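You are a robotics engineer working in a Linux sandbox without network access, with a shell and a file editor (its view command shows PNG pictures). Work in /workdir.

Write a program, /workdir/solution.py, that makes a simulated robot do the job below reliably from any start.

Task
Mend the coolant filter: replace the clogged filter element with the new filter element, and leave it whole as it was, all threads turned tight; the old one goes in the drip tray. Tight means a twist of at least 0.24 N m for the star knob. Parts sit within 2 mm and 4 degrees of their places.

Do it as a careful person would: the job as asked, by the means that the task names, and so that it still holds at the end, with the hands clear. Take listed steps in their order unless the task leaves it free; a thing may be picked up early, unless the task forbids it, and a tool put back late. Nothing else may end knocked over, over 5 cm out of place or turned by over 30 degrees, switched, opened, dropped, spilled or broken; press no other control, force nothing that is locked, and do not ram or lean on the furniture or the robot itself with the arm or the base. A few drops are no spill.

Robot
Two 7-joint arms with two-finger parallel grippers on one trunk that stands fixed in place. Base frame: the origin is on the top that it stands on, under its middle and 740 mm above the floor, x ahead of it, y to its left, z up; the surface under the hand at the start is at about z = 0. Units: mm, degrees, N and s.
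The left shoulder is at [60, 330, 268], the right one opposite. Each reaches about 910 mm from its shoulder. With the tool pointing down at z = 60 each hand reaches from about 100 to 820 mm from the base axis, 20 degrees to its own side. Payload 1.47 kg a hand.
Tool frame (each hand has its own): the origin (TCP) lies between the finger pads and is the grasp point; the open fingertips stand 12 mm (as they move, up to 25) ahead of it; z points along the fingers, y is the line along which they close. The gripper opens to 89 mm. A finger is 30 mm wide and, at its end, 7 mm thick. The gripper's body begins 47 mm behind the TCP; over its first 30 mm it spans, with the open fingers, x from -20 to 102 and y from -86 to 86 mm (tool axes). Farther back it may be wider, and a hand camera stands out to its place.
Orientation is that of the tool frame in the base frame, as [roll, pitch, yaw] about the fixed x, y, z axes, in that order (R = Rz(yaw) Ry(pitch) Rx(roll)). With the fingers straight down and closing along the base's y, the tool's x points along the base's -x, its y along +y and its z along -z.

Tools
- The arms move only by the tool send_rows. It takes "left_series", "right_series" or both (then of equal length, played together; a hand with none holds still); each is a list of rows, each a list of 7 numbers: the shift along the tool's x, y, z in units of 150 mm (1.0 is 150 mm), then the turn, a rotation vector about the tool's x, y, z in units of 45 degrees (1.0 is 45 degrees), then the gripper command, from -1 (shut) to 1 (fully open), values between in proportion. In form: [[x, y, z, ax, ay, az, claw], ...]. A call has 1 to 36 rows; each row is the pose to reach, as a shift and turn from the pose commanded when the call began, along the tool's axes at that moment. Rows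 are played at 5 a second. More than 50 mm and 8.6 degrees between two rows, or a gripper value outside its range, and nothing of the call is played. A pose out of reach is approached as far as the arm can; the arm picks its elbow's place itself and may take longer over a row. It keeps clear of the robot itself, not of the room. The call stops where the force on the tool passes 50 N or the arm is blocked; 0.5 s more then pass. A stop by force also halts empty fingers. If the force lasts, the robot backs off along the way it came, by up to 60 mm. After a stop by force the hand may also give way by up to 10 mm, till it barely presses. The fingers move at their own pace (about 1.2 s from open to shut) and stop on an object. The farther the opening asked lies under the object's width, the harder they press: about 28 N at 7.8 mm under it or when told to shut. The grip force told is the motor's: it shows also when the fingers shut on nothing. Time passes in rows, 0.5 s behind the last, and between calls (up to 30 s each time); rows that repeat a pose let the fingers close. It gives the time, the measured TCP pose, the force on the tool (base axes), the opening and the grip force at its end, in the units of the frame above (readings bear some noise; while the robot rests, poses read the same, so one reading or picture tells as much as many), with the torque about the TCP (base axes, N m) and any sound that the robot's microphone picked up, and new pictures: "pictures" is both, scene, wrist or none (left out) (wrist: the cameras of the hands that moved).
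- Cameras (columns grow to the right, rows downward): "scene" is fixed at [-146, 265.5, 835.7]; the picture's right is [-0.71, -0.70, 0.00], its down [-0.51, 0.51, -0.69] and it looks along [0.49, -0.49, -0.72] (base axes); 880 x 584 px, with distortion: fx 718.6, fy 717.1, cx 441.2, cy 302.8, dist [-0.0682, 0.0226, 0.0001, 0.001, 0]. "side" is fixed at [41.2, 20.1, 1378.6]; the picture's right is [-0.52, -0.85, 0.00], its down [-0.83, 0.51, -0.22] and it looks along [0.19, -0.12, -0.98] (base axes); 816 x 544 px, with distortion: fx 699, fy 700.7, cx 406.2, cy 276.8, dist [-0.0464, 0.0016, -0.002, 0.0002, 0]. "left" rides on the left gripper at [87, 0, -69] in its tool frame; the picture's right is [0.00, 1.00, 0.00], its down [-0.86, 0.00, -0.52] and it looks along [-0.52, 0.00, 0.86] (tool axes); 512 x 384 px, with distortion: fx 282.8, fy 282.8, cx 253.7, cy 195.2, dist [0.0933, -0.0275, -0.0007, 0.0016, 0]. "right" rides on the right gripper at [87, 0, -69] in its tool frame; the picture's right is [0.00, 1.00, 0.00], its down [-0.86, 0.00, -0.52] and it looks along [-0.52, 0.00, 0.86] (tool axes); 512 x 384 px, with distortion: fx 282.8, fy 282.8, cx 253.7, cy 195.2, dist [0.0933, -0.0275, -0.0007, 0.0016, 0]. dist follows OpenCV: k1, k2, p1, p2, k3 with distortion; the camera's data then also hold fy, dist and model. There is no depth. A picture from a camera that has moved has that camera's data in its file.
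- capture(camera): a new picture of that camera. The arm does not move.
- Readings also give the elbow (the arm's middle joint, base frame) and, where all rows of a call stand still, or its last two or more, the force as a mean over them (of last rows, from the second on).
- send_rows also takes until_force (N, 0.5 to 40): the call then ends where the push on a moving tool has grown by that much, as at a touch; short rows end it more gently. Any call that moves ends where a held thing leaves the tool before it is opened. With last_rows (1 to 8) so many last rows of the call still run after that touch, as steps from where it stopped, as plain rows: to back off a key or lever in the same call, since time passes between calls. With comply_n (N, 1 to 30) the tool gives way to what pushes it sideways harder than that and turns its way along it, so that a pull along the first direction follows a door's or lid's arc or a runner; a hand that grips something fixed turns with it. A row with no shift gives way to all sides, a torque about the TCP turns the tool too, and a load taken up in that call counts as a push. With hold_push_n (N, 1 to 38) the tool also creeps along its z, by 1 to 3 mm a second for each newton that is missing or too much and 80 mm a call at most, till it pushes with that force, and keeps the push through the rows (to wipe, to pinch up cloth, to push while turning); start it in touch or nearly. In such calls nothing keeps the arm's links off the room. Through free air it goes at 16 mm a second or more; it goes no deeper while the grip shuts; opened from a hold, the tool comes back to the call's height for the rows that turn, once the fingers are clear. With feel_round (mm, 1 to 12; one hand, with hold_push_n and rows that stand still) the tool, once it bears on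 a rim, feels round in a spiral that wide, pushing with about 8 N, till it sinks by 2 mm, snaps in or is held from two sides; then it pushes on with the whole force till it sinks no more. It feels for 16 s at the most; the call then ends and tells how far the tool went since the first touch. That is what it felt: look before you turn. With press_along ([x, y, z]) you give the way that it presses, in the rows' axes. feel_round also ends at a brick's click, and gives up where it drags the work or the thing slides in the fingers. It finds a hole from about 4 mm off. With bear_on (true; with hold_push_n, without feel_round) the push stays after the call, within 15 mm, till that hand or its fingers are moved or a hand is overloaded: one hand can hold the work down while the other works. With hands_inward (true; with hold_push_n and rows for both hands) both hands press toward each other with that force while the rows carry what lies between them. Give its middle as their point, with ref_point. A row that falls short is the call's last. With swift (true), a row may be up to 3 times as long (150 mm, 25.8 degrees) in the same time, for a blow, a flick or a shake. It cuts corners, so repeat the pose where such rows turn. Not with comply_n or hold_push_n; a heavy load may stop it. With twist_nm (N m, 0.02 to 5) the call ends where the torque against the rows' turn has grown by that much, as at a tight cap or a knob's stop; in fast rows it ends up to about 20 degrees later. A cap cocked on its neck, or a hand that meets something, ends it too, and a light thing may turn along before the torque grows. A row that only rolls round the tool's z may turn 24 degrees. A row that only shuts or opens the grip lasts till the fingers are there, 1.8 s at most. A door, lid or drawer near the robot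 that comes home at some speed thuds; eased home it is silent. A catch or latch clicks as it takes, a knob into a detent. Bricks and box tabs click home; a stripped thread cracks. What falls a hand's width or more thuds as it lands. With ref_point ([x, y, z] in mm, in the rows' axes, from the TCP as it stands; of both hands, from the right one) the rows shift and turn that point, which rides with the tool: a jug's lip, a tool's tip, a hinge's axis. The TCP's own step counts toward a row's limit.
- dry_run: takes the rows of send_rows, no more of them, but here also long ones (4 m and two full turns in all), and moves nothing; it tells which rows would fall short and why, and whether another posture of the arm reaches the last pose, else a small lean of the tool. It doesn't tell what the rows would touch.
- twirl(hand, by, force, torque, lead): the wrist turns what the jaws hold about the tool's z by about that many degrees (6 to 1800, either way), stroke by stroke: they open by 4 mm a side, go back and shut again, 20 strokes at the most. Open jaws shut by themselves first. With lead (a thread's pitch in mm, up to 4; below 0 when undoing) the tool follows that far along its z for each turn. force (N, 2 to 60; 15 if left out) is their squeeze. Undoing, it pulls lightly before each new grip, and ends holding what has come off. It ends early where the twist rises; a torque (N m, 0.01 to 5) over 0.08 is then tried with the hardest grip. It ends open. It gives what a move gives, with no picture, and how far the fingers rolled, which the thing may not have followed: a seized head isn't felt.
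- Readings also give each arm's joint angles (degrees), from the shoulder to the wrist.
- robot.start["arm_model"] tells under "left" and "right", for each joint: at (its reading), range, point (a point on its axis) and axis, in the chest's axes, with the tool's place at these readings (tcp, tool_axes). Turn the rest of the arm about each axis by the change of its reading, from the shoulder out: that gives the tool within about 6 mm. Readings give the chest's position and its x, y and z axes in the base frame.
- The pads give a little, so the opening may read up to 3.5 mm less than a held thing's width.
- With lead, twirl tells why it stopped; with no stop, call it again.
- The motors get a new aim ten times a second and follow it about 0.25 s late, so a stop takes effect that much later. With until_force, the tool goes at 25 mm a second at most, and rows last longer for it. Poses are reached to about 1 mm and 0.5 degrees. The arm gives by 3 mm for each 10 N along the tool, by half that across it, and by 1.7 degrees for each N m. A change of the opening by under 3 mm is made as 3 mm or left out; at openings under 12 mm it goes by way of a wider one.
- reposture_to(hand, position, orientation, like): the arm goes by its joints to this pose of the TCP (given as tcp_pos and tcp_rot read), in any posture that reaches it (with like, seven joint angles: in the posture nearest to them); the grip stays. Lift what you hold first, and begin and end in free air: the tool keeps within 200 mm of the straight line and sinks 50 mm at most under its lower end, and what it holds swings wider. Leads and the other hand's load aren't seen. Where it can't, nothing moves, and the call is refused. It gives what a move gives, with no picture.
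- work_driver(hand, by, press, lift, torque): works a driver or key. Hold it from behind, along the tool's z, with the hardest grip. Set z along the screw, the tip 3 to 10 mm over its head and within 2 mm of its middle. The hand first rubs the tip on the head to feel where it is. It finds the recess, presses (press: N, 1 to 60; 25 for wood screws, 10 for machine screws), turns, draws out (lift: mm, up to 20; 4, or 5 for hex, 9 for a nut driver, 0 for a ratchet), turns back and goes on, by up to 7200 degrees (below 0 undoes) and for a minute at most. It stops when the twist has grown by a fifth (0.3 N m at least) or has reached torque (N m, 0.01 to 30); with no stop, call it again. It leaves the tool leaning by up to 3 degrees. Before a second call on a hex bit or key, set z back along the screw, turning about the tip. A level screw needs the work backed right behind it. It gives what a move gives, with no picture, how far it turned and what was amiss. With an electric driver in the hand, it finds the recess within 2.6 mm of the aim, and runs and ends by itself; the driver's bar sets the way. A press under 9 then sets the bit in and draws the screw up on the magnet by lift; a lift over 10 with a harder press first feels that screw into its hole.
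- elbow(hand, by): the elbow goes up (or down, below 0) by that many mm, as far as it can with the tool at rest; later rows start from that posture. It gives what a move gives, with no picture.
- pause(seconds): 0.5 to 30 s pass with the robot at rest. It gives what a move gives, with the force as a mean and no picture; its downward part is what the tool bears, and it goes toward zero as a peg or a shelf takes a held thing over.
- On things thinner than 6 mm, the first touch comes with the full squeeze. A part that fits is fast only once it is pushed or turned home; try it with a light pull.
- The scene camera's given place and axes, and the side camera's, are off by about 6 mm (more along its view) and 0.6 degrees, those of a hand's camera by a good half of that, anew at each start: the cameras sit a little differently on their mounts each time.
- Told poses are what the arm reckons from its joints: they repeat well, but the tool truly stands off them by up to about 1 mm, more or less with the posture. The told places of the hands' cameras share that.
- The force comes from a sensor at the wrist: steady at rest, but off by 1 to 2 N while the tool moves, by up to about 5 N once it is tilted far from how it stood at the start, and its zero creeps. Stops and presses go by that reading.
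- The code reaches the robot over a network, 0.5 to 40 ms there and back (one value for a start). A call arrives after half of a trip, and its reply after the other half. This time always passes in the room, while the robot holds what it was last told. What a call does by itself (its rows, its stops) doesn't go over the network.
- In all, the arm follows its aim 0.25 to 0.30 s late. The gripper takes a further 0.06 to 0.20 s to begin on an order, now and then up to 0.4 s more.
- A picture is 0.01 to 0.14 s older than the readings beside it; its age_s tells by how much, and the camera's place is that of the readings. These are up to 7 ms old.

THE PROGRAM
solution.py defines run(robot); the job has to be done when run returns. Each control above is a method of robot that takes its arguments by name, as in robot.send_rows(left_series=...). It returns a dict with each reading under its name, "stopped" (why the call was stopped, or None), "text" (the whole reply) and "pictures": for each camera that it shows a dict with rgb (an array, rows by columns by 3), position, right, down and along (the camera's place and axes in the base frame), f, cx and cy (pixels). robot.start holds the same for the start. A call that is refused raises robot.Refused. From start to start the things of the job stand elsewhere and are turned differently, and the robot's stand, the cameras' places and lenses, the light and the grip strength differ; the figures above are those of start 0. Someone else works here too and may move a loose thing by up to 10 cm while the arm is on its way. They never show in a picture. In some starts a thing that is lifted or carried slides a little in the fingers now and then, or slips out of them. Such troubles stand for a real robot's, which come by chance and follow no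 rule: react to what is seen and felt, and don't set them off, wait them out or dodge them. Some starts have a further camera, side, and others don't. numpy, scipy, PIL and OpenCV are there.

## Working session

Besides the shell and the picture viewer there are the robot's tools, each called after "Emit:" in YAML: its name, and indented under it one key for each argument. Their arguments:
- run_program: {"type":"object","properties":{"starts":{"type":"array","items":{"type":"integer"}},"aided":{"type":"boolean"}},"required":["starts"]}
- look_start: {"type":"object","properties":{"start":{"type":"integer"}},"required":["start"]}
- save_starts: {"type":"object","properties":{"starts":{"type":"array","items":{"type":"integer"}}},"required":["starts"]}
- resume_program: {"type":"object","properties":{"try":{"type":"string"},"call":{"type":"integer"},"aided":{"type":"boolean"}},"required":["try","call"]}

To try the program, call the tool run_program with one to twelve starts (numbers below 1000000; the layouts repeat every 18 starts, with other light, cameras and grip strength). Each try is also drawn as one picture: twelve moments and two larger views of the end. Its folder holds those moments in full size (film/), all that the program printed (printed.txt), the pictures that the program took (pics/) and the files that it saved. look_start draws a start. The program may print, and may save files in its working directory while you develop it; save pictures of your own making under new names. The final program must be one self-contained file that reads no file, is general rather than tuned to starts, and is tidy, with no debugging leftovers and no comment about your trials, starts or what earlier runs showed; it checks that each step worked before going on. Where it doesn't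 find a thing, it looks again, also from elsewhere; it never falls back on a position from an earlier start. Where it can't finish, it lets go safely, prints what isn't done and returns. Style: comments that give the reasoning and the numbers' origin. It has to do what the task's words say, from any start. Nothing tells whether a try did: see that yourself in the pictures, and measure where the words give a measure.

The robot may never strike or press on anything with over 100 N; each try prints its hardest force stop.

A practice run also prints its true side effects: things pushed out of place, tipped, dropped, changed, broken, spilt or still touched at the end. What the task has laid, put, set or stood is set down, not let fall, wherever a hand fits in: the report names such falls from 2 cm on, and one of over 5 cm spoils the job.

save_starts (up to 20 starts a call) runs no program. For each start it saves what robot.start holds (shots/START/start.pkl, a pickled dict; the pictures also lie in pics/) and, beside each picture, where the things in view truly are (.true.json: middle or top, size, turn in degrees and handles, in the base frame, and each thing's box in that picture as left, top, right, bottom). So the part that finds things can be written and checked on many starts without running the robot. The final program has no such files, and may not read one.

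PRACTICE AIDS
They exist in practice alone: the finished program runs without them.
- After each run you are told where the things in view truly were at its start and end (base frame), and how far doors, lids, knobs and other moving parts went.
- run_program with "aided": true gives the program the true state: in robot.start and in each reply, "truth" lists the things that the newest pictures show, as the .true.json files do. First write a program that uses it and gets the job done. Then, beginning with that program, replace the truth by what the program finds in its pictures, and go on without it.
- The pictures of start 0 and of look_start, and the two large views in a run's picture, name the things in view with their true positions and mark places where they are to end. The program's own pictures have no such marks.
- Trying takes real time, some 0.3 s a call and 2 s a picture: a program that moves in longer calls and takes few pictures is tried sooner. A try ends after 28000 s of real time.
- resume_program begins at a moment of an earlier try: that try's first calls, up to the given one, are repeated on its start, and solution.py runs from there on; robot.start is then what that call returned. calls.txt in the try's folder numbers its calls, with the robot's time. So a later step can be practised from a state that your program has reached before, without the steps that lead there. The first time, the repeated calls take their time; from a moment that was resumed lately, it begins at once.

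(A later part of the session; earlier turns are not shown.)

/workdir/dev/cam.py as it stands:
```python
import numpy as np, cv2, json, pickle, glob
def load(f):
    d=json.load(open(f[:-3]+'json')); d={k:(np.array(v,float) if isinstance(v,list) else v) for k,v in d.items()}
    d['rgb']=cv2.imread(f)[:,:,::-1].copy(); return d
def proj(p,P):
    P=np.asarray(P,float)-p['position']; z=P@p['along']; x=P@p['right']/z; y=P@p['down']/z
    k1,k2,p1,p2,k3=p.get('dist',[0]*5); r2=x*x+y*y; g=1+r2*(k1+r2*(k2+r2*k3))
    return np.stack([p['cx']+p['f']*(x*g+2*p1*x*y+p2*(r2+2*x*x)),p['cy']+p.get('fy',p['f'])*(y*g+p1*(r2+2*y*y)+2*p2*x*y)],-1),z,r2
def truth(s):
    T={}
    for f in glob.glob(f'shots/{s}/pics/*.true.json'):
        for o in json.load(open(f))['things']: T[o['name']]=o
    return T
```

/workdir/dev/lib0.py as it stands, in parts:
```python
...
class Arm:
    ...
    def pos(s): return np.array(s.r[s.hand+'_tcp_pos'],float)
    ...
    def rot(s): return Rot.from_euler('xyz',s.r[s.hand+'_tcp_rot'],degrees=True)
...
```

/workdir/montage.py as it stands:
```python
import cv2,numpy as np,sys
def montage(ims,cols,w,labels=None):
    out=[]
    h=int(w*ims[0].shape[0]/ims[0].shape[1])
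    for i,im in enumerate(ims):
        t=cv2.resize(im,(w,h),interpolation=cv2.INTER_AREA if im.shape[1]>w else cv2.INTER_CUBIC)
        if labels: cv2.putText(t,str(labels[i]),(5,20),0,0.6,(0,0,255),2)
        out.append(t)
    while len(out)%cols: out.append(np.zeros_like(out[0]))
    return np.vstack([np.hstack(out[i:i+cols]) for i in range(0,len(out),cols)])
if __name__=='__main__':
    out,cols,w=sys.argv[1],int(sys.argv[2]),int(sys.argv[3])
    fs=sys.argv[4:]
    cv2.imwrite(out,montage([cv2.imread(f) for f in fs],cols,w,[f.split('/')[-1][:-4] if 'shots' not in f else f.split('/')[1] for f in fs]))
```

```bash
cd /workdir; mkdir -p src; cat > src/10_head.py <<'E'
"""Replace the element of the coolant filter.

The filter is a stack on one tie rod: element, pressure plate, housing, sealing
collar, star knob.  The right hand takes it apart from the top, parks each part
on a free patch of the bench, stands the clogged element in the drip tray, and
builds the stack up again round the new one.  Units: mm, degrees, N.
"""
from dataclasses import dataclass

import cv2
import numpy as np
from scipy.optimize import least_squares
from scipy.spatial import ConvexHull
from scipy.spatial.transform import Rotation


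class Trouble(Exception):
    """A step did not work."""


def unit(angle):
    return np.array([np.cos(np.radians(angle)), np.sin(np.radians(angle))])


def bearing(v):
    return float(np.degrees(np.arctan2(v[1], v[0])))


def wrap(angle, period=360):
    return (angle + period / 2) % period - period / 2


def turn(vector):
    """Rotation matrix of a rotation vector in degrees."""
    return cv2.Rodrigues(np.radians(np.asarray(vector, float)))[0]


def spin(angle):
    return turn([0, 0, angle])


def at(xy, z):
    return np.array([xy[0], xy[1], z], float)


def ring(radius, z, lobes=0.0):
    """72 points on a level circle; with lobes, on the knob's six-pointed star."""
    a = np.radians(np.arange(0, 360, 5))
    r = radius - lobes * (1 - np.cos(6 * a)) / 2
    return np.c_[r * np.cos(a), r * np.sin(a), np.full(len(a), z)]


def box(half_x, half_y, bottom, top):
    return np.array([[x, y, z] for x in (-half_x, half_x) for y in (-half_y, half_y) for z in (bottom, top)], float)


E
cat > src/20_parts.py <<'E'
# ------------------------------------------------------------------ the things

@dataclass(frozen=True, eq=False)
class Part:
    name: str
    colour: str
    shape: np.ndarray    # the coloured piece that is looked for, its foot at the origin
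    radius: float
    height: float
    width: float         # across the place where it is gripped
    grip: float          # the TCP's height over its foot when it is gripped
    seat: float          # the height of its foot in the whole filter


# The fingertips stand 21 to 25 mm ahead of the TCP, so each grip height leaves
# them a few mm over whatever lies under the gripped piece.
KNOB = Part("star knob", "dark", np.r_[ring(20, 11, 5), ring(20, 19.5, 5)], 20, 22, 35, 31, 121)
COLLAR = Part("sealing collar", "red", np.r_[ring(11, 0.4), ring(11, 8.6)], 11, 9, 22, 27, 112)
HOUSING = Part("filter housing", "blue", np.r_[ring(29, 0), ring(29, 78), ring(25, 82)], 29, 82, 58, 78, 30)
PLATE = Part("pressure plate", "yellow", np.r_[ring(19, 0.4), ring(19, 3.1), ring(9, 13.7)], 19, 14, 18, 31, 92)
OLD = Part("clogged element", "dark", np.r_[ring(21, 0), ring(21, 55.7)], 21, 56, 42, 60, 36)
NEW = Part("new element", "green", np.r_[ring(21, 52.5), ring(21, 55.7)], 21, 56, 42, 60, 36)

ROD_TOP = 128
BASE_PLATE = box(45, 65, 0, 6)
TRAY = box(55, 70, 0, 30)
TRAY_FLOOR = 4

# The leaflet is a board of 420 x 300 mm that leans back at 60 degrees on a
# stand 190 mm deep.  Its coloured drawings serve as landmarks: colour, mm to
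# the left of the board's middle, mm up the board.
DRAWINGS = (("blue", -151, 215), ("blue", -186, 258), ("blue", -51, 76), ("blue", -152, 78),
            ("red", 150, 74), ("red", 116, 124), ("yellow", -50, 202), ("yellow", -85, 257),
            ("green", 51, 226), ("green", 16, 264))


@dataclass
class Place:
    """Where a thing's foot is, and how the thing is turned."""
    pos: np.ndarray
    rot: np.ndarray

    @property
    def xy(self):
        return self.pos[:2]

    @property
    def yaw(self):
        return bearing(self.rot[:, 0])

    def outward(self, points):
        return points @ self.rot.T + self.pos

    def inward(self, points):
        return (points - self.pos) @ self.rot


def standing(xy, z=0.0, yaw=0.0):
    return Place(at(xy, z), spin(yaw))


def leaflet_gap(leaflet, points):
    """Distance of points from the wedge that the leaflet and its stand fill."""
    x, y, z = leaflet.inward(points).T
    return np.max([np.abs(y) - 210, z * 0.5 - (x + 92) * 0.866, z - 266, x - 98], axis=0)


E
cat > src/30_vision.py <<'E'
# ---------------------------------------------------------------------- seeing

class View:
    """A picture with its camera's place; mount corrects that (shift in mm, turn in degrees)."""

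    def __init__(self, picture, mount=np.zeros(6)):
        self.picture = picture
        self.hidden = np.zeros(picture["rgb"].shape[:2], np.uint8)
        self.lens = np.array([[picture["f"], 0, picture["cx"]],
                              [0, picture.get("fy", picture["f"]), picture["cy"]], [0, 0, 1]])
        self.dist = np.array(picture.get("dist", np.zeros(5)), float)
        self.remount(mount)
        # The brighter half of any picture is bench, wall or arm, all nearly
        # grey: scaling it to one value takes out brightness and colour cast.
        rgb = picture["rgb"].astype(np.float32)
        light = rgb.sum(2)
        self.rgb = rgb * (np.float32([180, 177, 162]) / np.median(rgb[light >= np.median(light)], axis=0))
        self.shares = {}

    def remount(self, mount):
        axes = np.array([self.picture[k] for k in ("right", "down", "along")], float).T
        self.camera = Place(np.array(self.picture["position"], float) + axes @ mount[:3], axes @ turn(mount[3:]))

    def project(self, points):
        """Pixels of points; those behind the camera or far outside its view land off the picture."""
        x, y, z = self.camera.inward(np.atleast_2d(points)).T
        x, y = x / np.maximum(z, 1), y / np.maximum(z, 1)
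        k1, k2, p1, p2, k3 = self.dist
        r2 = x * x + y * y
        near = np.minimum(r2, 1.6)
        scale = 1 + near * (k1 + near * (k2 + near * k3))
        u = x * scale + 2 * p1 * x * y + p2 * (near + 2 * x * x)
        v = y * scale + 2 * p2 * x * y + p1 * (near + 2 * y * y)
        pixels = np.c_[u, v] * np.diag(self.lens)[:2] + self.lens[:2, 2]
        return np.where((z > 1)[:, None], np.clip(pixels, -3000, 3000), -3000)

    def ground(self, pixel, z):
        """The point at height z that a pixel shows."""
        flat = cv2.undistortPoints(np.float64([[pixel]]), self.lens, self.dist).ravel()
        ray = self.camera.rot @ [flat[0], flat[1], 1]
        return self.camera.pos + ray * (z - self.camera.pos[2]) / min(ray[2], -1e-3)

    def share(self, colour):
        """For each pixel, from 0 to 1: is it of this colour?

        Hue is judged by contrasts between channels, which shade leaves alone.
        Each limit lies midway between the part and whatever comes nearest to
        it: the blue-grey base plate, the old element's dull cap, the bench.
        """
        if colour not in self.shares:
            r, g, b = cv2.split(cv2.GaussianBlur(self.rgb, (0, 0), 0.7))

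            def over(first, second, limit):
                return ((first - second) / (first + second + 14) - limit) / 0.16

            if colour == "blue":
                margin = over(b, r, 0.33)
            elif colour == "green":
                margin = over(g, np.maximum(r, b), 0.19)
            elif colour == "red":
                margin = over(r, g, 0.31)
            elif colour == "yellow":
                margin = np.minimum(over(g, b, 0.28), -over(r, g, 0.36))
            elif colour == "slate":
                margin = np.minimum(over(b, r, 0.03) * 2, (150 - g) / 30)
            else:
                margin = (85 - np.maximum(np.maximum(r, g), b)) / 40
            self.shares[colour] = np.clip(margin + 0.5, 0, 1)
        return self.shares[colour]

    def mask(self, colour):
        return (self.share(colour) > 0.5) & (self.hidden == 0)

    def cover(self, points):
        """The pixels inside the outline of a convex body."""
        image = np.zeros_like(self.hidden)
        hull = cv2.convexHull(np.int32(self.project(points) * 16))
        return cv2.fillConvexPoly(image, hull, 1, shift=4) > 0

    def hide(self, points):
        self.hidden[self.cover(points)] = 1

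    def shown(self, pixels):
        """Which pixels lie in the picture and are not hidden."""
        return sample(1 - self.hidden.astype(np.float32), pixels) > 0.99

    def match(self, points, colour):
        """How well a body's outline and the patch of its colour there overlap (0 to 1), and how much of it shows."""
        whole = cv2.contourArea(cv2.convexHull(np.float32(self.project(points))))
        inside = self.cover(points) & (self.hidden == 0)
        if whole < 20 or inside.sum() < 20:
            return 0.0, 0.0
        reach = 2 * int(1 + 0.2 * np.sqrt(whole)) + 1
        around = cv2.dilate(np.uint8(inside), np.ones((reach, reach), np.uint8)) > 0
        patch = self.mask(colour) & around
        return (patch & inside).sum() / (patch | inside).sum(), inside.sum() / whole


def sample(image, pixels):
    grid = np.float32(pixels).reshape(-1, 2)
    rows = np.zeros((-(-len(grid) // 1000) * 1000, 2), np.float32)   # remap takes 32767 a row at most
    rows[:len(grid)] = grid
    values = cv2.remap(image, rows.reshape(-1, 1000, 2), None, cv2.INTER_LINEAR)
    return values.reshape(len(rows), *image.shape[2:])[:len(grid)].reshape(*np.shape(pixels)[:-1], *image.shape[2:])


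def find_leaflet(views):
    """Let the drawings vote for the leaflet's place on a 5 mm grid; None where too few agree."""
    x, y = np.meshgrid(np.arange(-100, 1000, 5.0), np.arange(-700, 800, 5.0), indexing="ij")
    plans = []
    for colour, _, up in DRAWINGS:
        points = np.c_[x.ravel(), y.ravel(), np.full(x.size, 3 + 0.866 * up)]
        seen = [sample(np.float32(v.mask(colour)), v.project(points)).reshape(x.shape) for v in views]
        # Blurring by 8 mm allows for the cameras' errors; the cap keeps one big patch from outvoting the rest.
        plans.append(sum(np.minimum(cv2.GaussianBlur(s, (0, 0), 1.6), 0.25) for s in seen))
    best = (0, 0, None)
    for yaw in range(-90, 91, 2):
        votes = []
        for plan, (_, left, up) in zip(plans, DRAWINGS):
            dx, dy = spin(yaw)[:2, :2] @ [0.5 * up - 91, left] / 5
            votes.append(cv2.warpAffine(plan, np.float32([[1, 0, -dy], [0, 1, -dx]]), plan.shape[::-1]))
        total = np.sqrt(votes).sum(0)
        i = np.unravel_index(total.argmax(), total.shape)
        if total[i] > best[0]:
            best = (total[i], sum(v[i] > 0.08 for v in votes), standing((x[i], y[i]), 0, yaw))
    return best[2] if best[1] >= 7 else None


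def sightings(views, shape, colour, z, allowed):
    """Patches of a colour that have the outline of an upright body at height z, as (match, xy), best first."""
    found = []
    middle = (shape[:, 2].min() + shape[:, 2].max()) / 2
    for view in views:
        count, _, stats, centres = cv2.connectedComponentsWithStats(np.uint8(view.mask(colour)))
        for i in range(1, count):
            xy = view.ground(centres[i], z + middle)[:2]
            if stats[i, cv2.CC_STAT_AREA] >= 25 and np.abs(xy).max() < 1100 and allowed(xy):
                match, shown = view.match(shape + at(xy, z), colour)
                found.append((match * min(1, shown), xy))
    return sorted(found, key=lambda f: -f[0])


def find_tray(views, allowed):
    """Fit the tray's box to the largest yellow patches; gives (match, place)."""
    best = (0, None)
    for _, xy in sightings(views, ring(62, 15), "yellow", 0, allowed)[:2]:
        def match(x):
            fits = [v.match(standing(x[:2], 0, x[2]).outward(TRAY), "yellow") for v in views]
            return max(m * min(1, s / 0.7) for m, s in fits)

        guess = max((np.r_[xy, yaw] for yaw in range(0, 180, 30)), key=match)
        for step in (16, 16, 8, 8, 4, 2):
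            for axis in np.eye(3):
                guess = max((guess, guess + step * axis, guess - step * axis), key=match)
        best = max(best, (match(guess), standing(guess[:2], 0, guess[2])), key=lambda b: b[0])
    return best


def outline(view, shape, place):
    """Points of a body that lie on its outline in a view, with the outline's outward normals."""
    pixels = view.project(place.outward(shape))
    hull = ConvexHull(pixels, qhull_options="QJ").vertices
    points, normals = [], []
    for i, j in zip(hull, np.roll(hull, -1)):
        along = pixels[j] - pixels[i]
        length = np.hypot(*along)
        # A long stretch is a true edge only on a box or up a cylinder's side; elsewhere it bridges a hollow.
        true_edge = len(shape) == 8 or np.hypot(*(shape[j] - shape[i])[:2]) < 2.6
        if length > 0.05 and true_edge:
            n = int(min(length, 600) / 4) + 1
            points += [shape[i] + (shape[j] - shape[i]) * (k + 0.5) / n for k in range(n)]
            normals += [np.array([along[1], -along[0]]) / length] * n
    return np.reshape(points, (-1, 3)), np.reshape(normals, (-1, 2))


def edges(view, shape, place, colour, reach):
    """Seek a body's outline within reach pixels: its points, their normals, the pixels found, and the share found."""
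    points, normals = outline(view, shape, place)
    steps = np.arange(-reach - 4, reach + 4.1, 0.5)
    lines = view.project(place.outward(points))[:, None] + steps[:, None] * normals[:, None]
    share, rgb = sample(view.share(colour), lines), sample(view.rgb, lines)
    shown = view.shown(lines)
    keep, pixels = [], []
    for i in range(len(points)):
        drop = np.correlate(share[i], [1, 1, 1, 1, 0, 0, 0, -1, -1, -1, -1], "same")[8:-8] / 4
        k = 8 + int(np.argmax(drop - 0.01 * np.abs(steps[8:-8])))
        if drop[k - 8] < 0.5 or not shown[i, k - 6:k + 7].all():
            continue
        # The edge lies where the colour is halfway from that inside to that outside.
        inner, outer = rgb[i, k - 6:k - 3].mean(0), rgb[i, k + 4:k + 7].mean(0)
        mix = (rgb[i, k - 4:k + 5] - outer) @ (inner - outer) / max(((inner - outer) ** 2).sum(), 1)
        keep.append(i)
        pixels.append(lines[i, k] + normals[i] * 0.5 * (np.clip(mix, -0.1, 1.1).sum() - 4.5))
    in_view = shown[:, len(steps) // 2].sum()
    return points[keep], normals[keep], np.reshape(pixels, (-1, 2)), len(keep) / max(in_view, 1)


def fit(scene, start, spread, reaches=(8, 4, 2)):
    """Fit parameters to outlines.

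    scene(x) lists (view, shape, place, colour) for the parameters x; spread
    says how far each is expected to lie from start.  Gives x and the share of
    the visible outline that ends within a pixel of an edge.
    """
    x = start = np.array(start, float)
    for reach in reaches:
        found = [edges(*item, reach) for item in scene(x)]
        if sum(len(f[0]) for f in found) < 10:
            return x, 0.0

        def misses(y):
            return np.concatenate([((view.project(place.outward(points)) - pixels) * normals).sum(1)
                                   for (view, _, place, _), (points, normals, pixels, _) in zip(scene(y), found)])

        x = least_squares(lambda y: np.r_[misses(y), 0.3 * (y - start) / spread], x,
                          loss="cauchy", f_scale=0.15 * reach, max_nfev=12).x
    sought = sum(len(f[0]) / f[3] for f in found if f[3] > 0)
    return x, (np.abs(misses(x)) < 1).sum() / sought


E
cat src/10_head.py src/20_parts.py src/30_vision.py > dev/vis.py
cat > dev/t_coarse.py <<'E'
import sys,time,pickle; sys.path.insert(0,'dev')
from vis import *
from cam import truth
np.set_printoptions(precision=0,suppress=True,linewidth=170)
for s in map(int,sys.argv[1:]):
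    d=pickle.load(open(f'shots/{s}/start.pkl','rb')); T=truth(s); t=time.time()
    vs=[View(p) for c,p in d['pictures'].items() if c!='side']
    lf=find_leaflet(vs); t1=time.time()-t
    ok=lambda xy: lf is None or not (abs(lf.inward(at(xy,0))[1])<215 and lf.inward(at(xy,0))[0]>-95)
    h=sightings(vs,HOUSING.shape,'blue',30,ok); n=sightings(vs,NEW.shape,'green',0,ok); tr=find_tray(vs,ok)
    f=lambda L,name:[(round(m,2),(xy-T[name]['centre'][:2]).round().tolist()) for m,xy in L[:2]]
    print(s,'leaf',None if lf is None else (lf.xy-T['leaflet']['centre'][:2],round(lf.yaw-T['leaflet']['yaw']-90)),'H',*f(h,'filter housing'),'N',*f(n,'new filter element'),'T',round(tr[0],2),None if tr[1] is None else (tr[1].xy-T['tray']['top'][:2],round(wrap(tr[1].yaw-T['tray']['yaw']-90,180))),round(t1,1),round(time.time()-t,1))
E
python3 dev/t_coarse.py $(seq 0 17) | sed 's/np.float64//g; s/array//g'
```

```text
0 leaf (([-4., -4.]), -2) H ((0.57), [-9.0, 1.0]) ((0.21), [462.0, -231.0]) N ((0.7), [-4.0, -4.0]) ((0.69), [1.0, -8.0]) T 0.92 (([ 4., -8.]), -2) 0.5 0.7
1 leaf (([-10.,  -1.]), -1) H ((0.47), [-14.0, -2.0]) ((0.06), [460.0, -185.0]) N ((0.71), [-6.0, 0.0]) T 0.91 (([ 4., -0.]), 0) 0.4 0.7
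2 leaf (([-4., -1.]), -1) H ((0.59), [-2.0, -1.0]) N ((0.75), [-3.0, 8.0]) ((0.7), [-5.0, -0.0]) T 0.92 (([ 2., -0.]), 0) 0.4 0.7
3 leaf (([-9., -9.]), -1) H ((0.72), [-3.0, -7.0]) ((0.15), [423.0, -383.0]) N ((0.74), [-1.0, -16.0]) ((0.73), [-7.0, 2.0]) T 0.87 (([-2.,  1.]), 0) 0.4 0.7
4 leaf (([-6., -1.]), 0) H ((0.49), [-4.0, -1.0]) ((0.08), [596.0, -293.0]) N ((0.71), [-6.0, 6.0]) ((0.7), [4.0, 0.0]) T 0.92 (([-3.,  0.]), 1) 0.4 0.6
5 leaf (([-3., -8.]), 0) H ((0.61), [4.0, 2.0]) ((0.12), [411.0, -319.0]) N ((0.73), [8.0, -6.0]) T 0.91 (([-1., -8.]), -1) 0.4 0.6
6 leaf (([-9.,  8.]), 0) H ((0.72), [-4.0, 21.0]) ((0.16), [577.0, -218.0]) N T 0.91 (([-0., -1.]), -1) 0.4 0.6
7 leaf (([-15.,   2.]), 0) H ((0.63), [-18.0, 6.0]) N ((0.7), [-11.0, 12.0]) T 0.89 (([-8., -7.]), 0) 0.4 0.6
8 leaf (([-6., -5.]), -2) H ((0.74), [-18.0, 8.0]) ((0.61), [2.0, -3.0]) N ((0.75), [-14.0, 3.0]) ((0.69), [5.0, 1.0]) T 0.91 (([2., 4.]), 1) 0.4 0.6
9 leaf (([ -7., -15.]), -1) H ((0.69), [-12.0, -7.0]) ((0.11), [538.0, -201.0]) N ((0.71), [-14.0, -17.0]) T 0.94 (([ -6., -28.]), -2) 0.3 0.6
10 leaf (([-1., -9.]), -1) H ((0.64), [-14.0, 1.0]) ((0.6), [-4.0, 2.0]) N ((0.7), [-1.0, -2.0]) ((0.68), [-8.0, -5.0]) T 0.69 (([-12.,  -8.]), 5) 0.3 0.6
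11 leaf (([-5.,  1.]), -3) H ((0.69), [8.0, 8.0]) ((0.13), [565.0, -277.0]) N ((0.67), [14.0, 3.0]) ((0.42), [6.0, 1.0]) T 0.96 (([-4., -7.]), 0) 0.3 0.6
12 leaf (([-3.,  0.]), -1) H ((0.52), [-4.0, -8.0]) ((0.05), [426.0, -241.0]) N ((0.67), [6.0, -8.0]) ((0.13), [14.0, -2.0]) T 0.86 (([1., 2.]), 1) 0.3 0.6
13 leaf (([-2.,  2.]), 0) H ((0.57), [-1.0, 12.0]) ((0.15), [528.0, -295.0]) N ((0.7), [3.0, 10.0]) T 0.91 (([ 2., 12.]), 0) 0.3 0.6
14 leaf (([-9., -1.]), 1) H ((0.55), [6.0, 16.0]) ((0.02), [266.0, -177.0]) N ((0.68), [1.0, 12.0]) T 0.98 (([-9., -3.]), 1) 0.3 0.6
15 leaf (([ -6., -14.]), 0) H ((0.54), [-1.0, -24.0]) ((0.07), [503.0, -97.0]) N ((0.69), [4.0, -17.0]) T 0.92 (([ 4., -4.]), -2) 0.4 0.6
16 leaf (([-2., -7.]), 0) H ((0.62), [-4.0, -1.0]) ((0.1), [497.0, -198.0]) N ((0.71), [4.0, -8.0]) T 0.94 (([-2.,  1.]), -1) 0.3 0.6
17 leaf (([ -7., -10.]), -1) H ((0.69), [-10.0, -18.0]) ((0.51), [-12.0, 2.0]) N ((0.64), [0.0, -20.0]) ((0.62), [-5.0, -1.0]) T 0.83 (([3., 0.]), -1) 0.3 0.6
```

```bash
cd /workdir; ls; cat src/10_head.py src/20_parts.py
```

```text
dev
montage.py
pics
runs
shots
show.py
solution.py
src
start0
v
"""Replace the element of the coolant filter.

The filter is a stack on one tie rod: element, pressure plate, housing, sealing
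collar, star knob.  The right hand takes it apart from the top, parks each part
on a free patch of the bench, stands the clogged element in the drip tray, and
builds the stack up again round the new one.  Units: mm, degrees, N.
"""
from dataclasses import dataclass

import cv2
import numpy as np
from scipy.optimize import least_squares
from scipy.spatial import ConvexHull
from scipy.spatial.transform import Rotation


class Trouble(Exception):
    """A step did not work."""


def unit(angle):
    return np.array([np.cos(np.radians(angle)), np.sin(np.radians(angle))])


def bearing(v):
    return float(np.degrees(np.arctan2(v[1], v[0])))


def wrap(angle, period=360):
    return (angle + period / 2) % period - period / 2


def turn(vector):
    """Rotation matrix of a rotation vector in degrees."""
    return cv2.Rodrigues(np.radians(np.asarray(vector, float)))[0]


def spin(angle):
    return turn([0, 0, angle])


def at(xy, z):
    return np.array([xy[0], xy[1], z], float)


def ring(radius, z, lobes=0.0):
    """72 points on a level circle; with lobes, on the knob's six-pointed star."""
    a = np.radians(np.arange(0, 360, 5))
    r = radius - lobes * (1 - np.cos(6 * a)) / 2
    return np.c_[r * np.cos(a), r * np.sin(a), np.full(len(a), z)]


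def box(half_x, half_y, bottom, top):
    return np.array([[x, y, z] for x in (-half_x, half_x) for y in (-half_y, half_y) for z in (bottom, top)], float)


# ------------------------------------------------------------------ the things

@dataclass(frozen=True, eq=False)
class Part:
    name: str
    colour: str
    shape: np.ndarray    # the coloured piece that is looked for, its foot at the origin
    radius: float
    height: float
    width: float         # across the place where it is gripped
    grip: float          # the TCP's height over its foot when it is gripped
    seat: float          # the height of its foot in the whole filter


# The fingertips stand 21 to 25 mm ahead of the TCP, so each grip height leaves
# them a few mm over whatever lies under the gripped piece.
KNOB = Part("star knob", "dark", np.r_[ring(20, 11, 5), ring(20, 19.5, 5)], 20, 22, 35, 31, 121)
COLLAR = Part("sealing collar", "red", np.r_[ring(11, 0.4), ring(11, 8.6)], 11, 9, 22, 27, 112)
HOUSING = Part("filter housing", "blue", np.r_[ring(29, 0), ring(29, 78), ring(25, 82)], 29, 82, 58, 78, 30)
PLATE = Part("pressure plate", "yellow", np.r_[ring(19, 0.4), ring(19, 3.1), ring(9, 13.7)], 19, 14, 18, 31, 92)
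OLD = Part("clogged element", "dark", np.r_[ring(21, 0), ring(21, 55.7)], 21, 56, 42, 60, 36)
NEW = Part("new element", "green", np.r_[ring(21, 52.5), ring(21, 55.7)], 21, 56, 42, 60, 36)

ROD_TOP = 128
BASE_PLATE = box(45, 65, 0, 6)
TRAY = box(55, 70, 0, 30)
TRAY_FLOOR = 4

# The leaflet is a board of 420 x 300 mm that leans back at 60 degrees on a
# stand 190 mm deep.  Its coloured drawings serve as landmarks: colour, mm to
# the left of the board's middle, mm up the board.
DRAWINGS = (("blue", -151, 215), ("blue", -186, 258), ("blue", -51, 76), ("blue", -152, 78),
            ("red", 150, 74), ("red", 116, 124), ("yellow", -50, 202), ("yellow", -85, 257),
            ("green", 51, 226), ("green", 16, 264))


@dataclass
class Place:
    """Where a thing's foot is, and how the thing is turned."""
    pos: np.ndarray
    rot: np.ndarray

    @property
    def xy(self):
        return self.pos[:2]

    @property
    def yaw(self):
        return bearing(self.rot[:, 0])

    def outward(self, points):
        return points @ self.rot.T + self.pos

    def inward(self, points):
        return (points - self.pos) @ self.rot


def standing(xy, z=0.0, yaw=0.0):
    return Place(at(xy, z), spin(yaw))


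def leaflet_gap(leaflet, points):
    """Distance of points from the wedge that the leaflet and its stand fill."""
    x, y, z = leaflet.inward(points).T
    return np.max([np.abs(y) - 210, z * 0.5 - (x + 92) * 0.866, z - 266, x - 98], axis=0)
```

```bash
cd /workdir; cat src/30_vision.py; cat dev/lib0.py; cat dev/cam.py; cat dev/t_coarse.py; cat show.py
```

```text
# ---------------------------------------------------------------------- seeing

class View:
    """A picture with its camera's place; mount corrects that (shift in mm, turn in degrees)."""

    def __init__(self, picture, mount=np.zeros(6)):
        self.picture = picture
        self.hidden = np.zeros(picture["rgb"].shape[:2], np.uint8)
        self.lens = np.array([[picture["f"], 0, picture["cx"]],
                              [0, picture.get("fy", picture["f"]), picture["cy"]], [0, 0, 1]])
        self.dist = np.array(picture.get("dist", np.zeros(5)), float)
        self.remount(mount)
        # The brighter half of any picture is bench, wall or arm, all nearly
        # grey: scaling it to one value takes out brightness and colour cast.
        rgb = picture["rgb"].astype(np.float32)
        light = rgb.sum(2)
        self.rgb = rgb * (np.float32([180, 177, 162]) / np.median(rgb[light >= np.median(light)], axis=0))
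        self.shares = {}

    def remount(self, mount):
        axes = np.array([self.picture[k] for k in ("right", "down", "along")], float).T
        self.camera = Place(np.array(self.picture["position"], float) + axes @ mount[:3], axes @ turn(mount[3:]))

    def project(self, points):
        """Pixels of points; those behind the camera or far outside its view land off the picture."""
        x, y, z = self.camera.inward(np.atleast_2d(points)).T
        x, y = x / np.maximum(z, 1), y / np.maximum(z, 1)
        k1, k2, p1, p2, k3 = self.dist
        r2 = x * x + y * y
        near = np.minimum(r2, 1.6)
        scale = 1 + near * (k1 + near * (k2 + near * k3))
        u = x * scale + 2 * p1 * x * y + p2 * (near + 2 * x * x)
        v = y * scale + 2 * p2 * x * y + p1 * (near + 2 * y * y)
        pixels = np.c_[u, v] * np.diag(self.lens)[:2] + self.lens[:2, 2]
        return np.where((z > 1)[:, None], np.clip(pixels, -3000, 3000), -3000)

    def ground(self, pixel, z):
        """The point at height z that a pixel shows."""
        flat = cv2.undistortPoints(np.float64([[pixel]]), self.lens, self.dist).ravel()
        ray = self.camera.rot @ [flat[0], flat[1], 1]
        return self.camera.pos + ray * (z - self.camera.pos[2]) / min(ray[2], -1e-3)

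    def share(self, colour):
        """For each pixel, from 0 to 1: is it of this colour?

        Hue is judged by contrasts between channels, which shade leaves alone.
        Each limit lies midway between the part and whatever comes nearest to
        it: the blue-grey base plate, the old element's dull cap, the bench.
        """
        if colour not in self.shares:
            r, g, b = cv2.split(cv2.GaussianBlur(self.rgb, (0, 0), 0.7))

            def over(first, second, limit):
                return ((first - second) / (first + second + 14) - limit) / 0.16

            if colour == "blue":
                margin = over(b, r, 0.33)
            elif colour == "green":
                margin = over(g, np.maximum(r, b), 0.19)
            elif colour == "red":
                margin = over(r, g, 0.31)
            elif colour == "yellow":
                margin = np.minimum(over(g, b, 0.28), -over(r, g, 0.36))
            elif colour == "slate":
                margin = np.minimum(over(b, r, 0.03) * 2, (150 - g) / 30)
            else:
                margin = (85 - np.maximum(np.maximum(r, g), b)) / 40
            self.shares[colour] = np.clip(margin + 0.5, 0, 1)
        return self.shares[colour]

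    def mask(self, colour):
        return (self.share(colour) > 0.5) & (self.hidden == 0)

    def cover(self, points):
        """The pixels inside the outline of a convex body."""
        image = np.zeros_like(self.hidden)
        hull = cv2.convexHull(np.int32(self.project(points) * 16))
        return cv2.fillConvexPoly(image, hull, 1, shift=4) > 0

    def hide(self, points):
        self.hidden[self.cover(points)] = 1

    def shown(self, pixels):
        """Which pixels lie in the picture and are not hidden."""
        return sample(1 - self.hidden.astype(np.float32), pixels) > 0.99

    def match(self, points, colour):
        """How well a body's outline and the patch of its colour there overlap (0 to 1), and how much of it shows."""
        whole = cv2.contourArea(cv2.convexHull(np.float32(self.project(points))))
        inside = self.cover(points) & (self.hidden == 0)
        if whole < 20 or inside.sum() < 20:
            return 0.0, 0.0
        reach = 2 * int(1 + 0.2 * np.sqrt(whole)) + 1
        around = cv2.dilate(np.uint8(inside), np.ones((reach, reach), np.uint8)) > 0
        patch = self.mask(colour) & around
        return (patch & inside).sum() / (patch | inside).sum(), inside.sum() / whole


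def sample(image, pixels):
    grid = np.float32(pixels).reshape(-1, 2)
    rows = np.zeros((-(-len(grid) // 1000) * 1000, 2), np.float32)   # remap takes 32767 a row at most
    rows[:len(grid)] = grid
    values = cv2.remap(image, rows.reshape(-1, 1000, 2), None, cv2.INTER_LINEAR)
    return values.reshape(len(rows), *image.shape[2:])[:len(grid)].reshape(*np.shape(pixels)[:-1], *image.shape[2:])


def find_leaflet(views):
    """Let the drawings vote for the leaflet's place on a 5 mm grid; None where too few agree."""
    x, y = np.meshgrid(np.arange(-100, 1000, 5.0), np.arange(-700, 800, 5.0), indexing="ij")
    plans = []
    for colour, _, up in DRAWINGS:
        points = np.c_[x.ravel(), y.ravel(), np.full(x.size, 3 + 0.866 * up)]
        seen = [sample(np.float32(v.mask(colour)), v.project(points)).reshape(x.shape) for v in views]
        # Blurring by 8 mm allows for the cameras' errors; the cap keeps one big patch from outvoting the rest.
        plans.append(sum(np.minimum(cv2.GaussianBlur(s, (0, 0), 1.6), 0.25) for s in seen))
    best = (0, 0, None)
    for yaw in range(-90, 91, 2):
        votes = []
        for plan, (_, left, up) in zip(plans, DRAWINGS):
            dx, dy = spin(yaw)[:2, :2] @ [0.5 * up - 91, left] / 5
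            votes.append(cv2.warpAffine(plan, np.float32([[1, 0, -dy], [0, 1, -dx]]), plan.shape[::-1]))
        total = np.sqrt(votes).sum(0)
        i = np.unravel_index(total.argmax(), total.shape)
        if total[i] > best[0]:
            best = (total[i], sum(v[i] > 0.08 for v in votes), standing((x[i], y[i]), 0, yaw))
    return best[2] if best[1] >= 7 else None


def sightings(views, shape, colour, z, allowed):
    """Patches of a colour that have the outline of an upright body at height z, as (match, xy), best first."""
    found = []
    middle = (shape[:, 2].min() + shape[:, 2].max()) / 2
    for view in views:
        count, _, stats, centres = cv2.connectedComponentsWithStats(np.uint8(view.mask(colour)))
        for i in range(1, count):
            xy = view.ground(centres[i], z + middle)[:2]
            if stats[i, cv2.CC_STAT_AREA] >= 25 and np.abs(xy).max() < 1100 and allowed(xy):
                match, shown = view.match(shape + at(xy, z), colour)
                found.append((match * min(1, shown), xy))
    return sorted(found, key=lambda f: -f[0])


def find_tray(views, allowed):
    """Fit the tray's box to the largest yellow patches; gives (match, place)."""
    best = (0, None)
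    for _, xy in sightings(views, ring(62, 15), "yellow", 0, allowed)[:2]:
        def match(x):
            fits = [v.match(standing(x[:2], 0, x[2]).outward(TRAY), "yellow") for v in views]
            return max(m * min(1, s / 0.7) for m, s in fits)

        guess = max((np.r_[xy, yaw] for yaw in range(0, 180, 30)), key=match)
        for step in (16, 16, 8, 8, 4, 2):
            for axis in np.eye(3):
                guess = max((guess, guess + step * axis, guess - step * axis), key=match)
        best = max(best, (match(guess), standing(guess[:2], 0, guess[2])), key=lambda b: b[0])
    return best


def outline(view, shape, place):
    """Points of a body that lie on its outline in a view, with the outline's outward normals."""
    pixels = view.project(place.outward(shape))
    hull = ConvexHull(pixels, qhull_options="QJ").vertices
    points, normals = [], []
    for i, j in zip(hull, np.roll(hull, -1)):
        along = pixels[j] - pixels[i]
        length = np.hypot(*along)
        # A long stretch is a true edge only on a box or up a cylinder's side; elsewhere it bridges a hollow.
        true_edge = len(shape) == 8 or np.hypot(*(shape[j] - shape[i])[:2]) < 2.6
        if length > 0.05 and true_edge:
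            n = int(min(length, 600) / 4) + 1
            points += [shape[i] + (shape[j] - shape[i]) * (k + 0.5) / n for k in range(n)]
            normals += [np.array([along[1], -along[0]]) / length] * n
    return np.reshape(points, (-1, 3)), np.reshape(normals, (-1, 2))


def edges(view, shape, place, colour, reach):
    """Seek a body's outline within reach pixels: its points, their normals, the pixels found, and the share found."""
    points, normals = outline(view, shape, place)
    steps = np.arange(-reach - 4, reach + 4.1, 0.5)
    lines = view.project(place.outward(points))[:, None] + steps[:, None] * normals[:, None]
    share, rgb = sample(view.share(colour), lines), sample(view.rgb, lines)
    shown = view.shown(lines)
    keep, pixels = [], []
    for i in range(len(points)):
        drop = np.correlate(share[i], [1, 1, 1, 1, 0, 0, 0, -1, -1, -1, -1], "same")[8:-8] / 4
        k = 8 + int(np.argmax(drop - 0.01 * np.abs(steps[8:-8])))
        if drop[k - 8] < 0.5 or not shown[i, k - 6:k + 7].all():
            continue
        # The edge lies where the colour is halfway from that inside to that outside.
        inner, outer = rgb[i, k - 6:k - 3].mean(0), rgb[i, k + 4:k + 7].mean(0)
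        mix = (rgb[i, k - 4:k + 5] - outer) @ (inner - outer) / max(((inner - outer) ** 2).sum(), 1)
        keep.append(i)
        pixels.append(lines[i, k] + normals[i] * 0.5 * (np.clip(mix, -0.1, 1.1).sum() - 4.5))
    in_view = shown[:, len(steps) // 2].sum()
    return points[keep], normals[keep], np.reshape(pixels, (-1, 2)), len(keep) / max(in_view, 1)


def fit(scene, start, spread, reaches=(8, 4, 2)):
    """Fit parameters to outlines.

    scene(x) lists (view, shape, place, colour) for the parameters x; spread
    says how far each is expected to lie from start.  Gives x and the share of
    the visible outline that ends within a pixel of an edge.
    """
    x = start = np.array(start, float)
    for reach in reaches:
        found = [edges(*item, reach) for item in scene(x)]
        if sum(len(f[0]) for f in found) < 10:
            return x, 0.0

        def misses(y):
            return np.concatenate([((view.project(place.outward(points)) - pixels) * normals).sum(1)
                                   for (view, _, place, _), (points, normals, pixels, _) in zip(scene(y), found)])

        x = least_squares(lambda y: np.r_[misses(y), 0.3 * (y - start) / spread], x,
                          loss="cauchy", f_scale=0.15 * reach, max_nfev=12).x
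    sought = sum(len(f[0]) / f[3] for f in found if f[3] > 0)
    return x, (np.abs(misses(x)) < 1).sum() / sought


import numpy as np, cv2, json, pickle
from scipy.spatial.transform import Rotation as Rot

def down(yaw):
    return Rot.from_euler('xyz',[180,0,yaw],degrees=True)

class Arm:
    def __init__(s,robot,hand):
        s.robot,s.hand=robot,hand; s.r=robot.start; s.claw=1.0 if s.r[hand+'_opening']>85 else s.r[hand+'_opening']/44.5-1
    @property
    def pos(s): return np.array(s.r[s.hand+'_tcp_pos'],float)
    @property
    def rot(s): return Rot.from_euler('xyz',s.r[s.hand+'_tcp_rot'],degrees=True)
    @property
    def yaw(s): return s.r[s.hand+'_tcp_rot'][2]
    def show(s,tag):
        r=s.r;h=s.hand
        print(tag,'t',r['time_s'],r[h+'_tcp_pos'],r[h+'_tcp_rot'],'F',r[h+'_wrist_force'],'T',r[h+'_torque'],'op',r[h+'_opening'],r[h+'_grasp_force'],'q',r[h+'_joint angles'],'stop',r['stopped'])
    def send(s,rows,**k):
        s.r=s.robot.send_rows(**{s.hand+'_series':[[float(x) for x in r] for r in rows]},**k); return s.r
    def rows(s,p,turn=0,R=None,step=40,n=None):
        R0=s.rot
        d=R0.inv().apply(np.array(p,float)-s.pos)
        if R is None: R=down(s.yaw+turn)
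        if abs(turn)>1:
            rv=(R0.inv()*Rot.from_euler('z',-turn,degrees=True)*R).as_rotvec(degrees=True)
            n=n or int(max(1,np.ceil(np.linalg.norm(d)/step),np.ceil(abs(turn)/8)))
            return [list(d*i/n/150)+list((Rot.from_rotvec(rv*i/n,degrees=True)*Rot.from_euler('z',-turn*i/n,degrees=True)).as_rotvec(degrees=True)/45)+[s.claw] for i in range(1,n+1)]
        rv=(R0.inv()*R).as_rotvec(degrees=True)
        n=n or int(max(1,np.ceil(np.linalg.norm(d)/step),np.ceil(np.linalg.norm(rv)/8)))
        return [list(d*i/n/150)+list(rv*i/n/45)+[s.claw] for i in range(1,n+1)]
    def go(s,p,turn=0,R=None,step=40,**k):
        return s.send(s.rows(p,turn,R,step),**k)
    def grip(s,w,**k):
        s.claw=float(np.clip(w/44.5-1,-1,1)); return s.send([[0]*6+[s.claw]],**k)
    def pic(s,name=None):
        r=s.robot.capture(camera=s.hand); return r
    def head(s):
        t=s.r['text'].split('\n'); print('   >>',[l for l in t if not (l.startswith('left_') or l.startswith('right_') or l.startswith('chest') or l.startswith('time_s'))])
    def truth(s,cam=None,only=None):
        r=s.robot.capture(camera=cam or s.hand)
        for t in r.get('truth',[]):
            if t['name'] not in('tray','leaflet','drip tray') and (only is None or only in t['name']): print('      ',t)

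class Kin:
    def __init__(s,start,hand):
        m=start['arm_model'][hand]; C=np.array(start['chest axes'],float).T; o=np.array(start['chest position'],float)
        s.at=np.array(m['at']); s.pt=np.array(m['point'])@C.T+o; s.ax=np.array(m['axis'])@C.T; s.ax/=np.linalg.norm(s.ax,axis=1)[:,None]
        s.tcp=C@np.array(m['tcp'])+o; s.R=Rot.from_matrix(C@np.array(m['tool_axes']).T); s.range=np.array(m['range'])
    def fk(s,q):
        R=Rot.identity(); t=np.zeros(3); pts=[];axs=[]
        for i in range(7):
            pts.append(R.apply(s.pt[i])+t); axs.append(R.apply(s.ax[i]))
            Ri=Rot.from_rotvec(s.ax[i]*(q[i]-s.at[i]),degrees=True)
            t=t+R.apply(s.pt[i]-Ri.apply(s.pt[i])); R=R*Ri
        return R.apply(s.tcp)+t,R*s.R,np.array(pts),np.array(axs)
    def ik(s,p,yaw,j3=0):
        az=np.degrees(np.arctan2(p[1]-s.pt[0][1],p[0]-s.pt[0][0])); sg=np.sign(s.ax[0][2])
        q=np.array([sg*az-j3,0,j3,120,0,60,(sg*(az-yaw)+180)%360-180],float); free=[0,1,3,4,5,6]
        for it in range(40):
            P,R,pts,axs=s.fk(q); e=np.r_[p-P,200*(down(yaw)*R.inv()).as_rotvec()]
            if np.abs(e).max()<0.05: break
            J=np.c_[np.cross(axs,P-pts),200*axs][free].T
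            q[free]+=np.clip(np.degrees(np.linalg.solve(J.T@J+np.eye(6),J.T@e)),-15,15)
        return q,np.abs(e).max()
import numpy as np, cv2, json, pickle, glob
def load(f):
    d=json.load(open(f[:-3]+'json')); d={k:(np.array(v,float) if isinstance(v,list) else v) for k,v in d.items()}
    d['rgb']=cv2.imread(f)[:,:,::-1].copy(); return d
def proj(p,P):
    P=np.asarray(P,float)-p['position']; z=P@p['along']; x=P@p['right']/z; y=P@p['down']/z
    k1,k2,p1,p2,k3=p.get('dist',[0]*5); r2=x*x+y*y; g=1+r2*(k1+r2*(k2+r2*k3))
    return np.stack([p['cx']+p['f']*(x*g+2*p1*x*y+p2*(r2+2*x*x)),p['cy']+p.get('fy',p['f'])*(y*g+p1*(r2+2*y*y)+2*p2*x*y)],-1),z,r2
def truth(s):
    T={}
    for f in glob.glob(f'shots/{s}/pics/*.true.json'):
        for o in json.load(open(f))['things']: T[o['name']]=o
    return T
import sys,time,pickle; sys.path.insert(0,'dev')
from vis import *
from cam import truth
np.set_printoptions(precision=0,suppress=True,linewidth=170)
for s in map(int,sys.argv[1:]):
    d=pickle.load(open(f'shots/{s}/start.pkl','rb')); T=truth(s); t=time.time()
    vs=[View(p) for c,p in d['pictures'].items() if c!='side']
    lf=find_leaflet(vs); t1=time.time()-t
    ok=lambda xy: lf is None or not (abs(lf.inward(at(xy,0))[1])<215 and lf.inward(at(xy,0))[0]>-95)
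    h=sightings(vs,HOUSING.shape,'blue',30,ok); n=sightings(vs,NEW.shape,'green',0,ok); tr=find_tray(vs,ok)
    f=lambda L,name:[(round(m,2),(xy-T[name]['centre'][:2]).round().tolist()) for m,xy in L[:2]]
    print(s,'leaf',None if lf is None else (lf.xy-T['leaflet']['centre'][:2],round(lf.yaw-T['leaflet']['yaw']-90)),'H',*f(h,'filter housing'),'N',*f(n,'new filter element'),'T',round(tr[0],2),None if tr[1] is None else (tr[1].xy-T['tray']['top'][:2],round(wrap(tr[1].yaw-T['tray']['yaw']-90,180))),round(t1,1),round(time.time()-t,1))
import glob,cv2,json,sys
from montage import montage
d=sys.argv[1]; a=int(sys.argv[2]); b=int(sys.argv[3]); cols=int(sys.argv[4]) if len(sys.argv)>4 else 4; w=int(sys.argv[5]) if len(sys.argv)>5 else 512
fs=sorted(glob.glob(f'runs/{d}/pics/*_right.png'))
keep=[];last=None
for f in fs:
    p=json.load(open(f[:-3]+'json'))['position']
    n=int(f.split('/')[-1].split('_')[0])
    if (last is None or max(abs(x-y) for x,y in zip(p,last))>0.35) and a<=n<=b: keep.append(f)
    last=p
print(len(keep))
cv2.imwrite('v/a.png',montage([cv2.imread(f) for f in keep],cols,w,[f.split('/')[-1].split('_')[0] for f in keep]))
```

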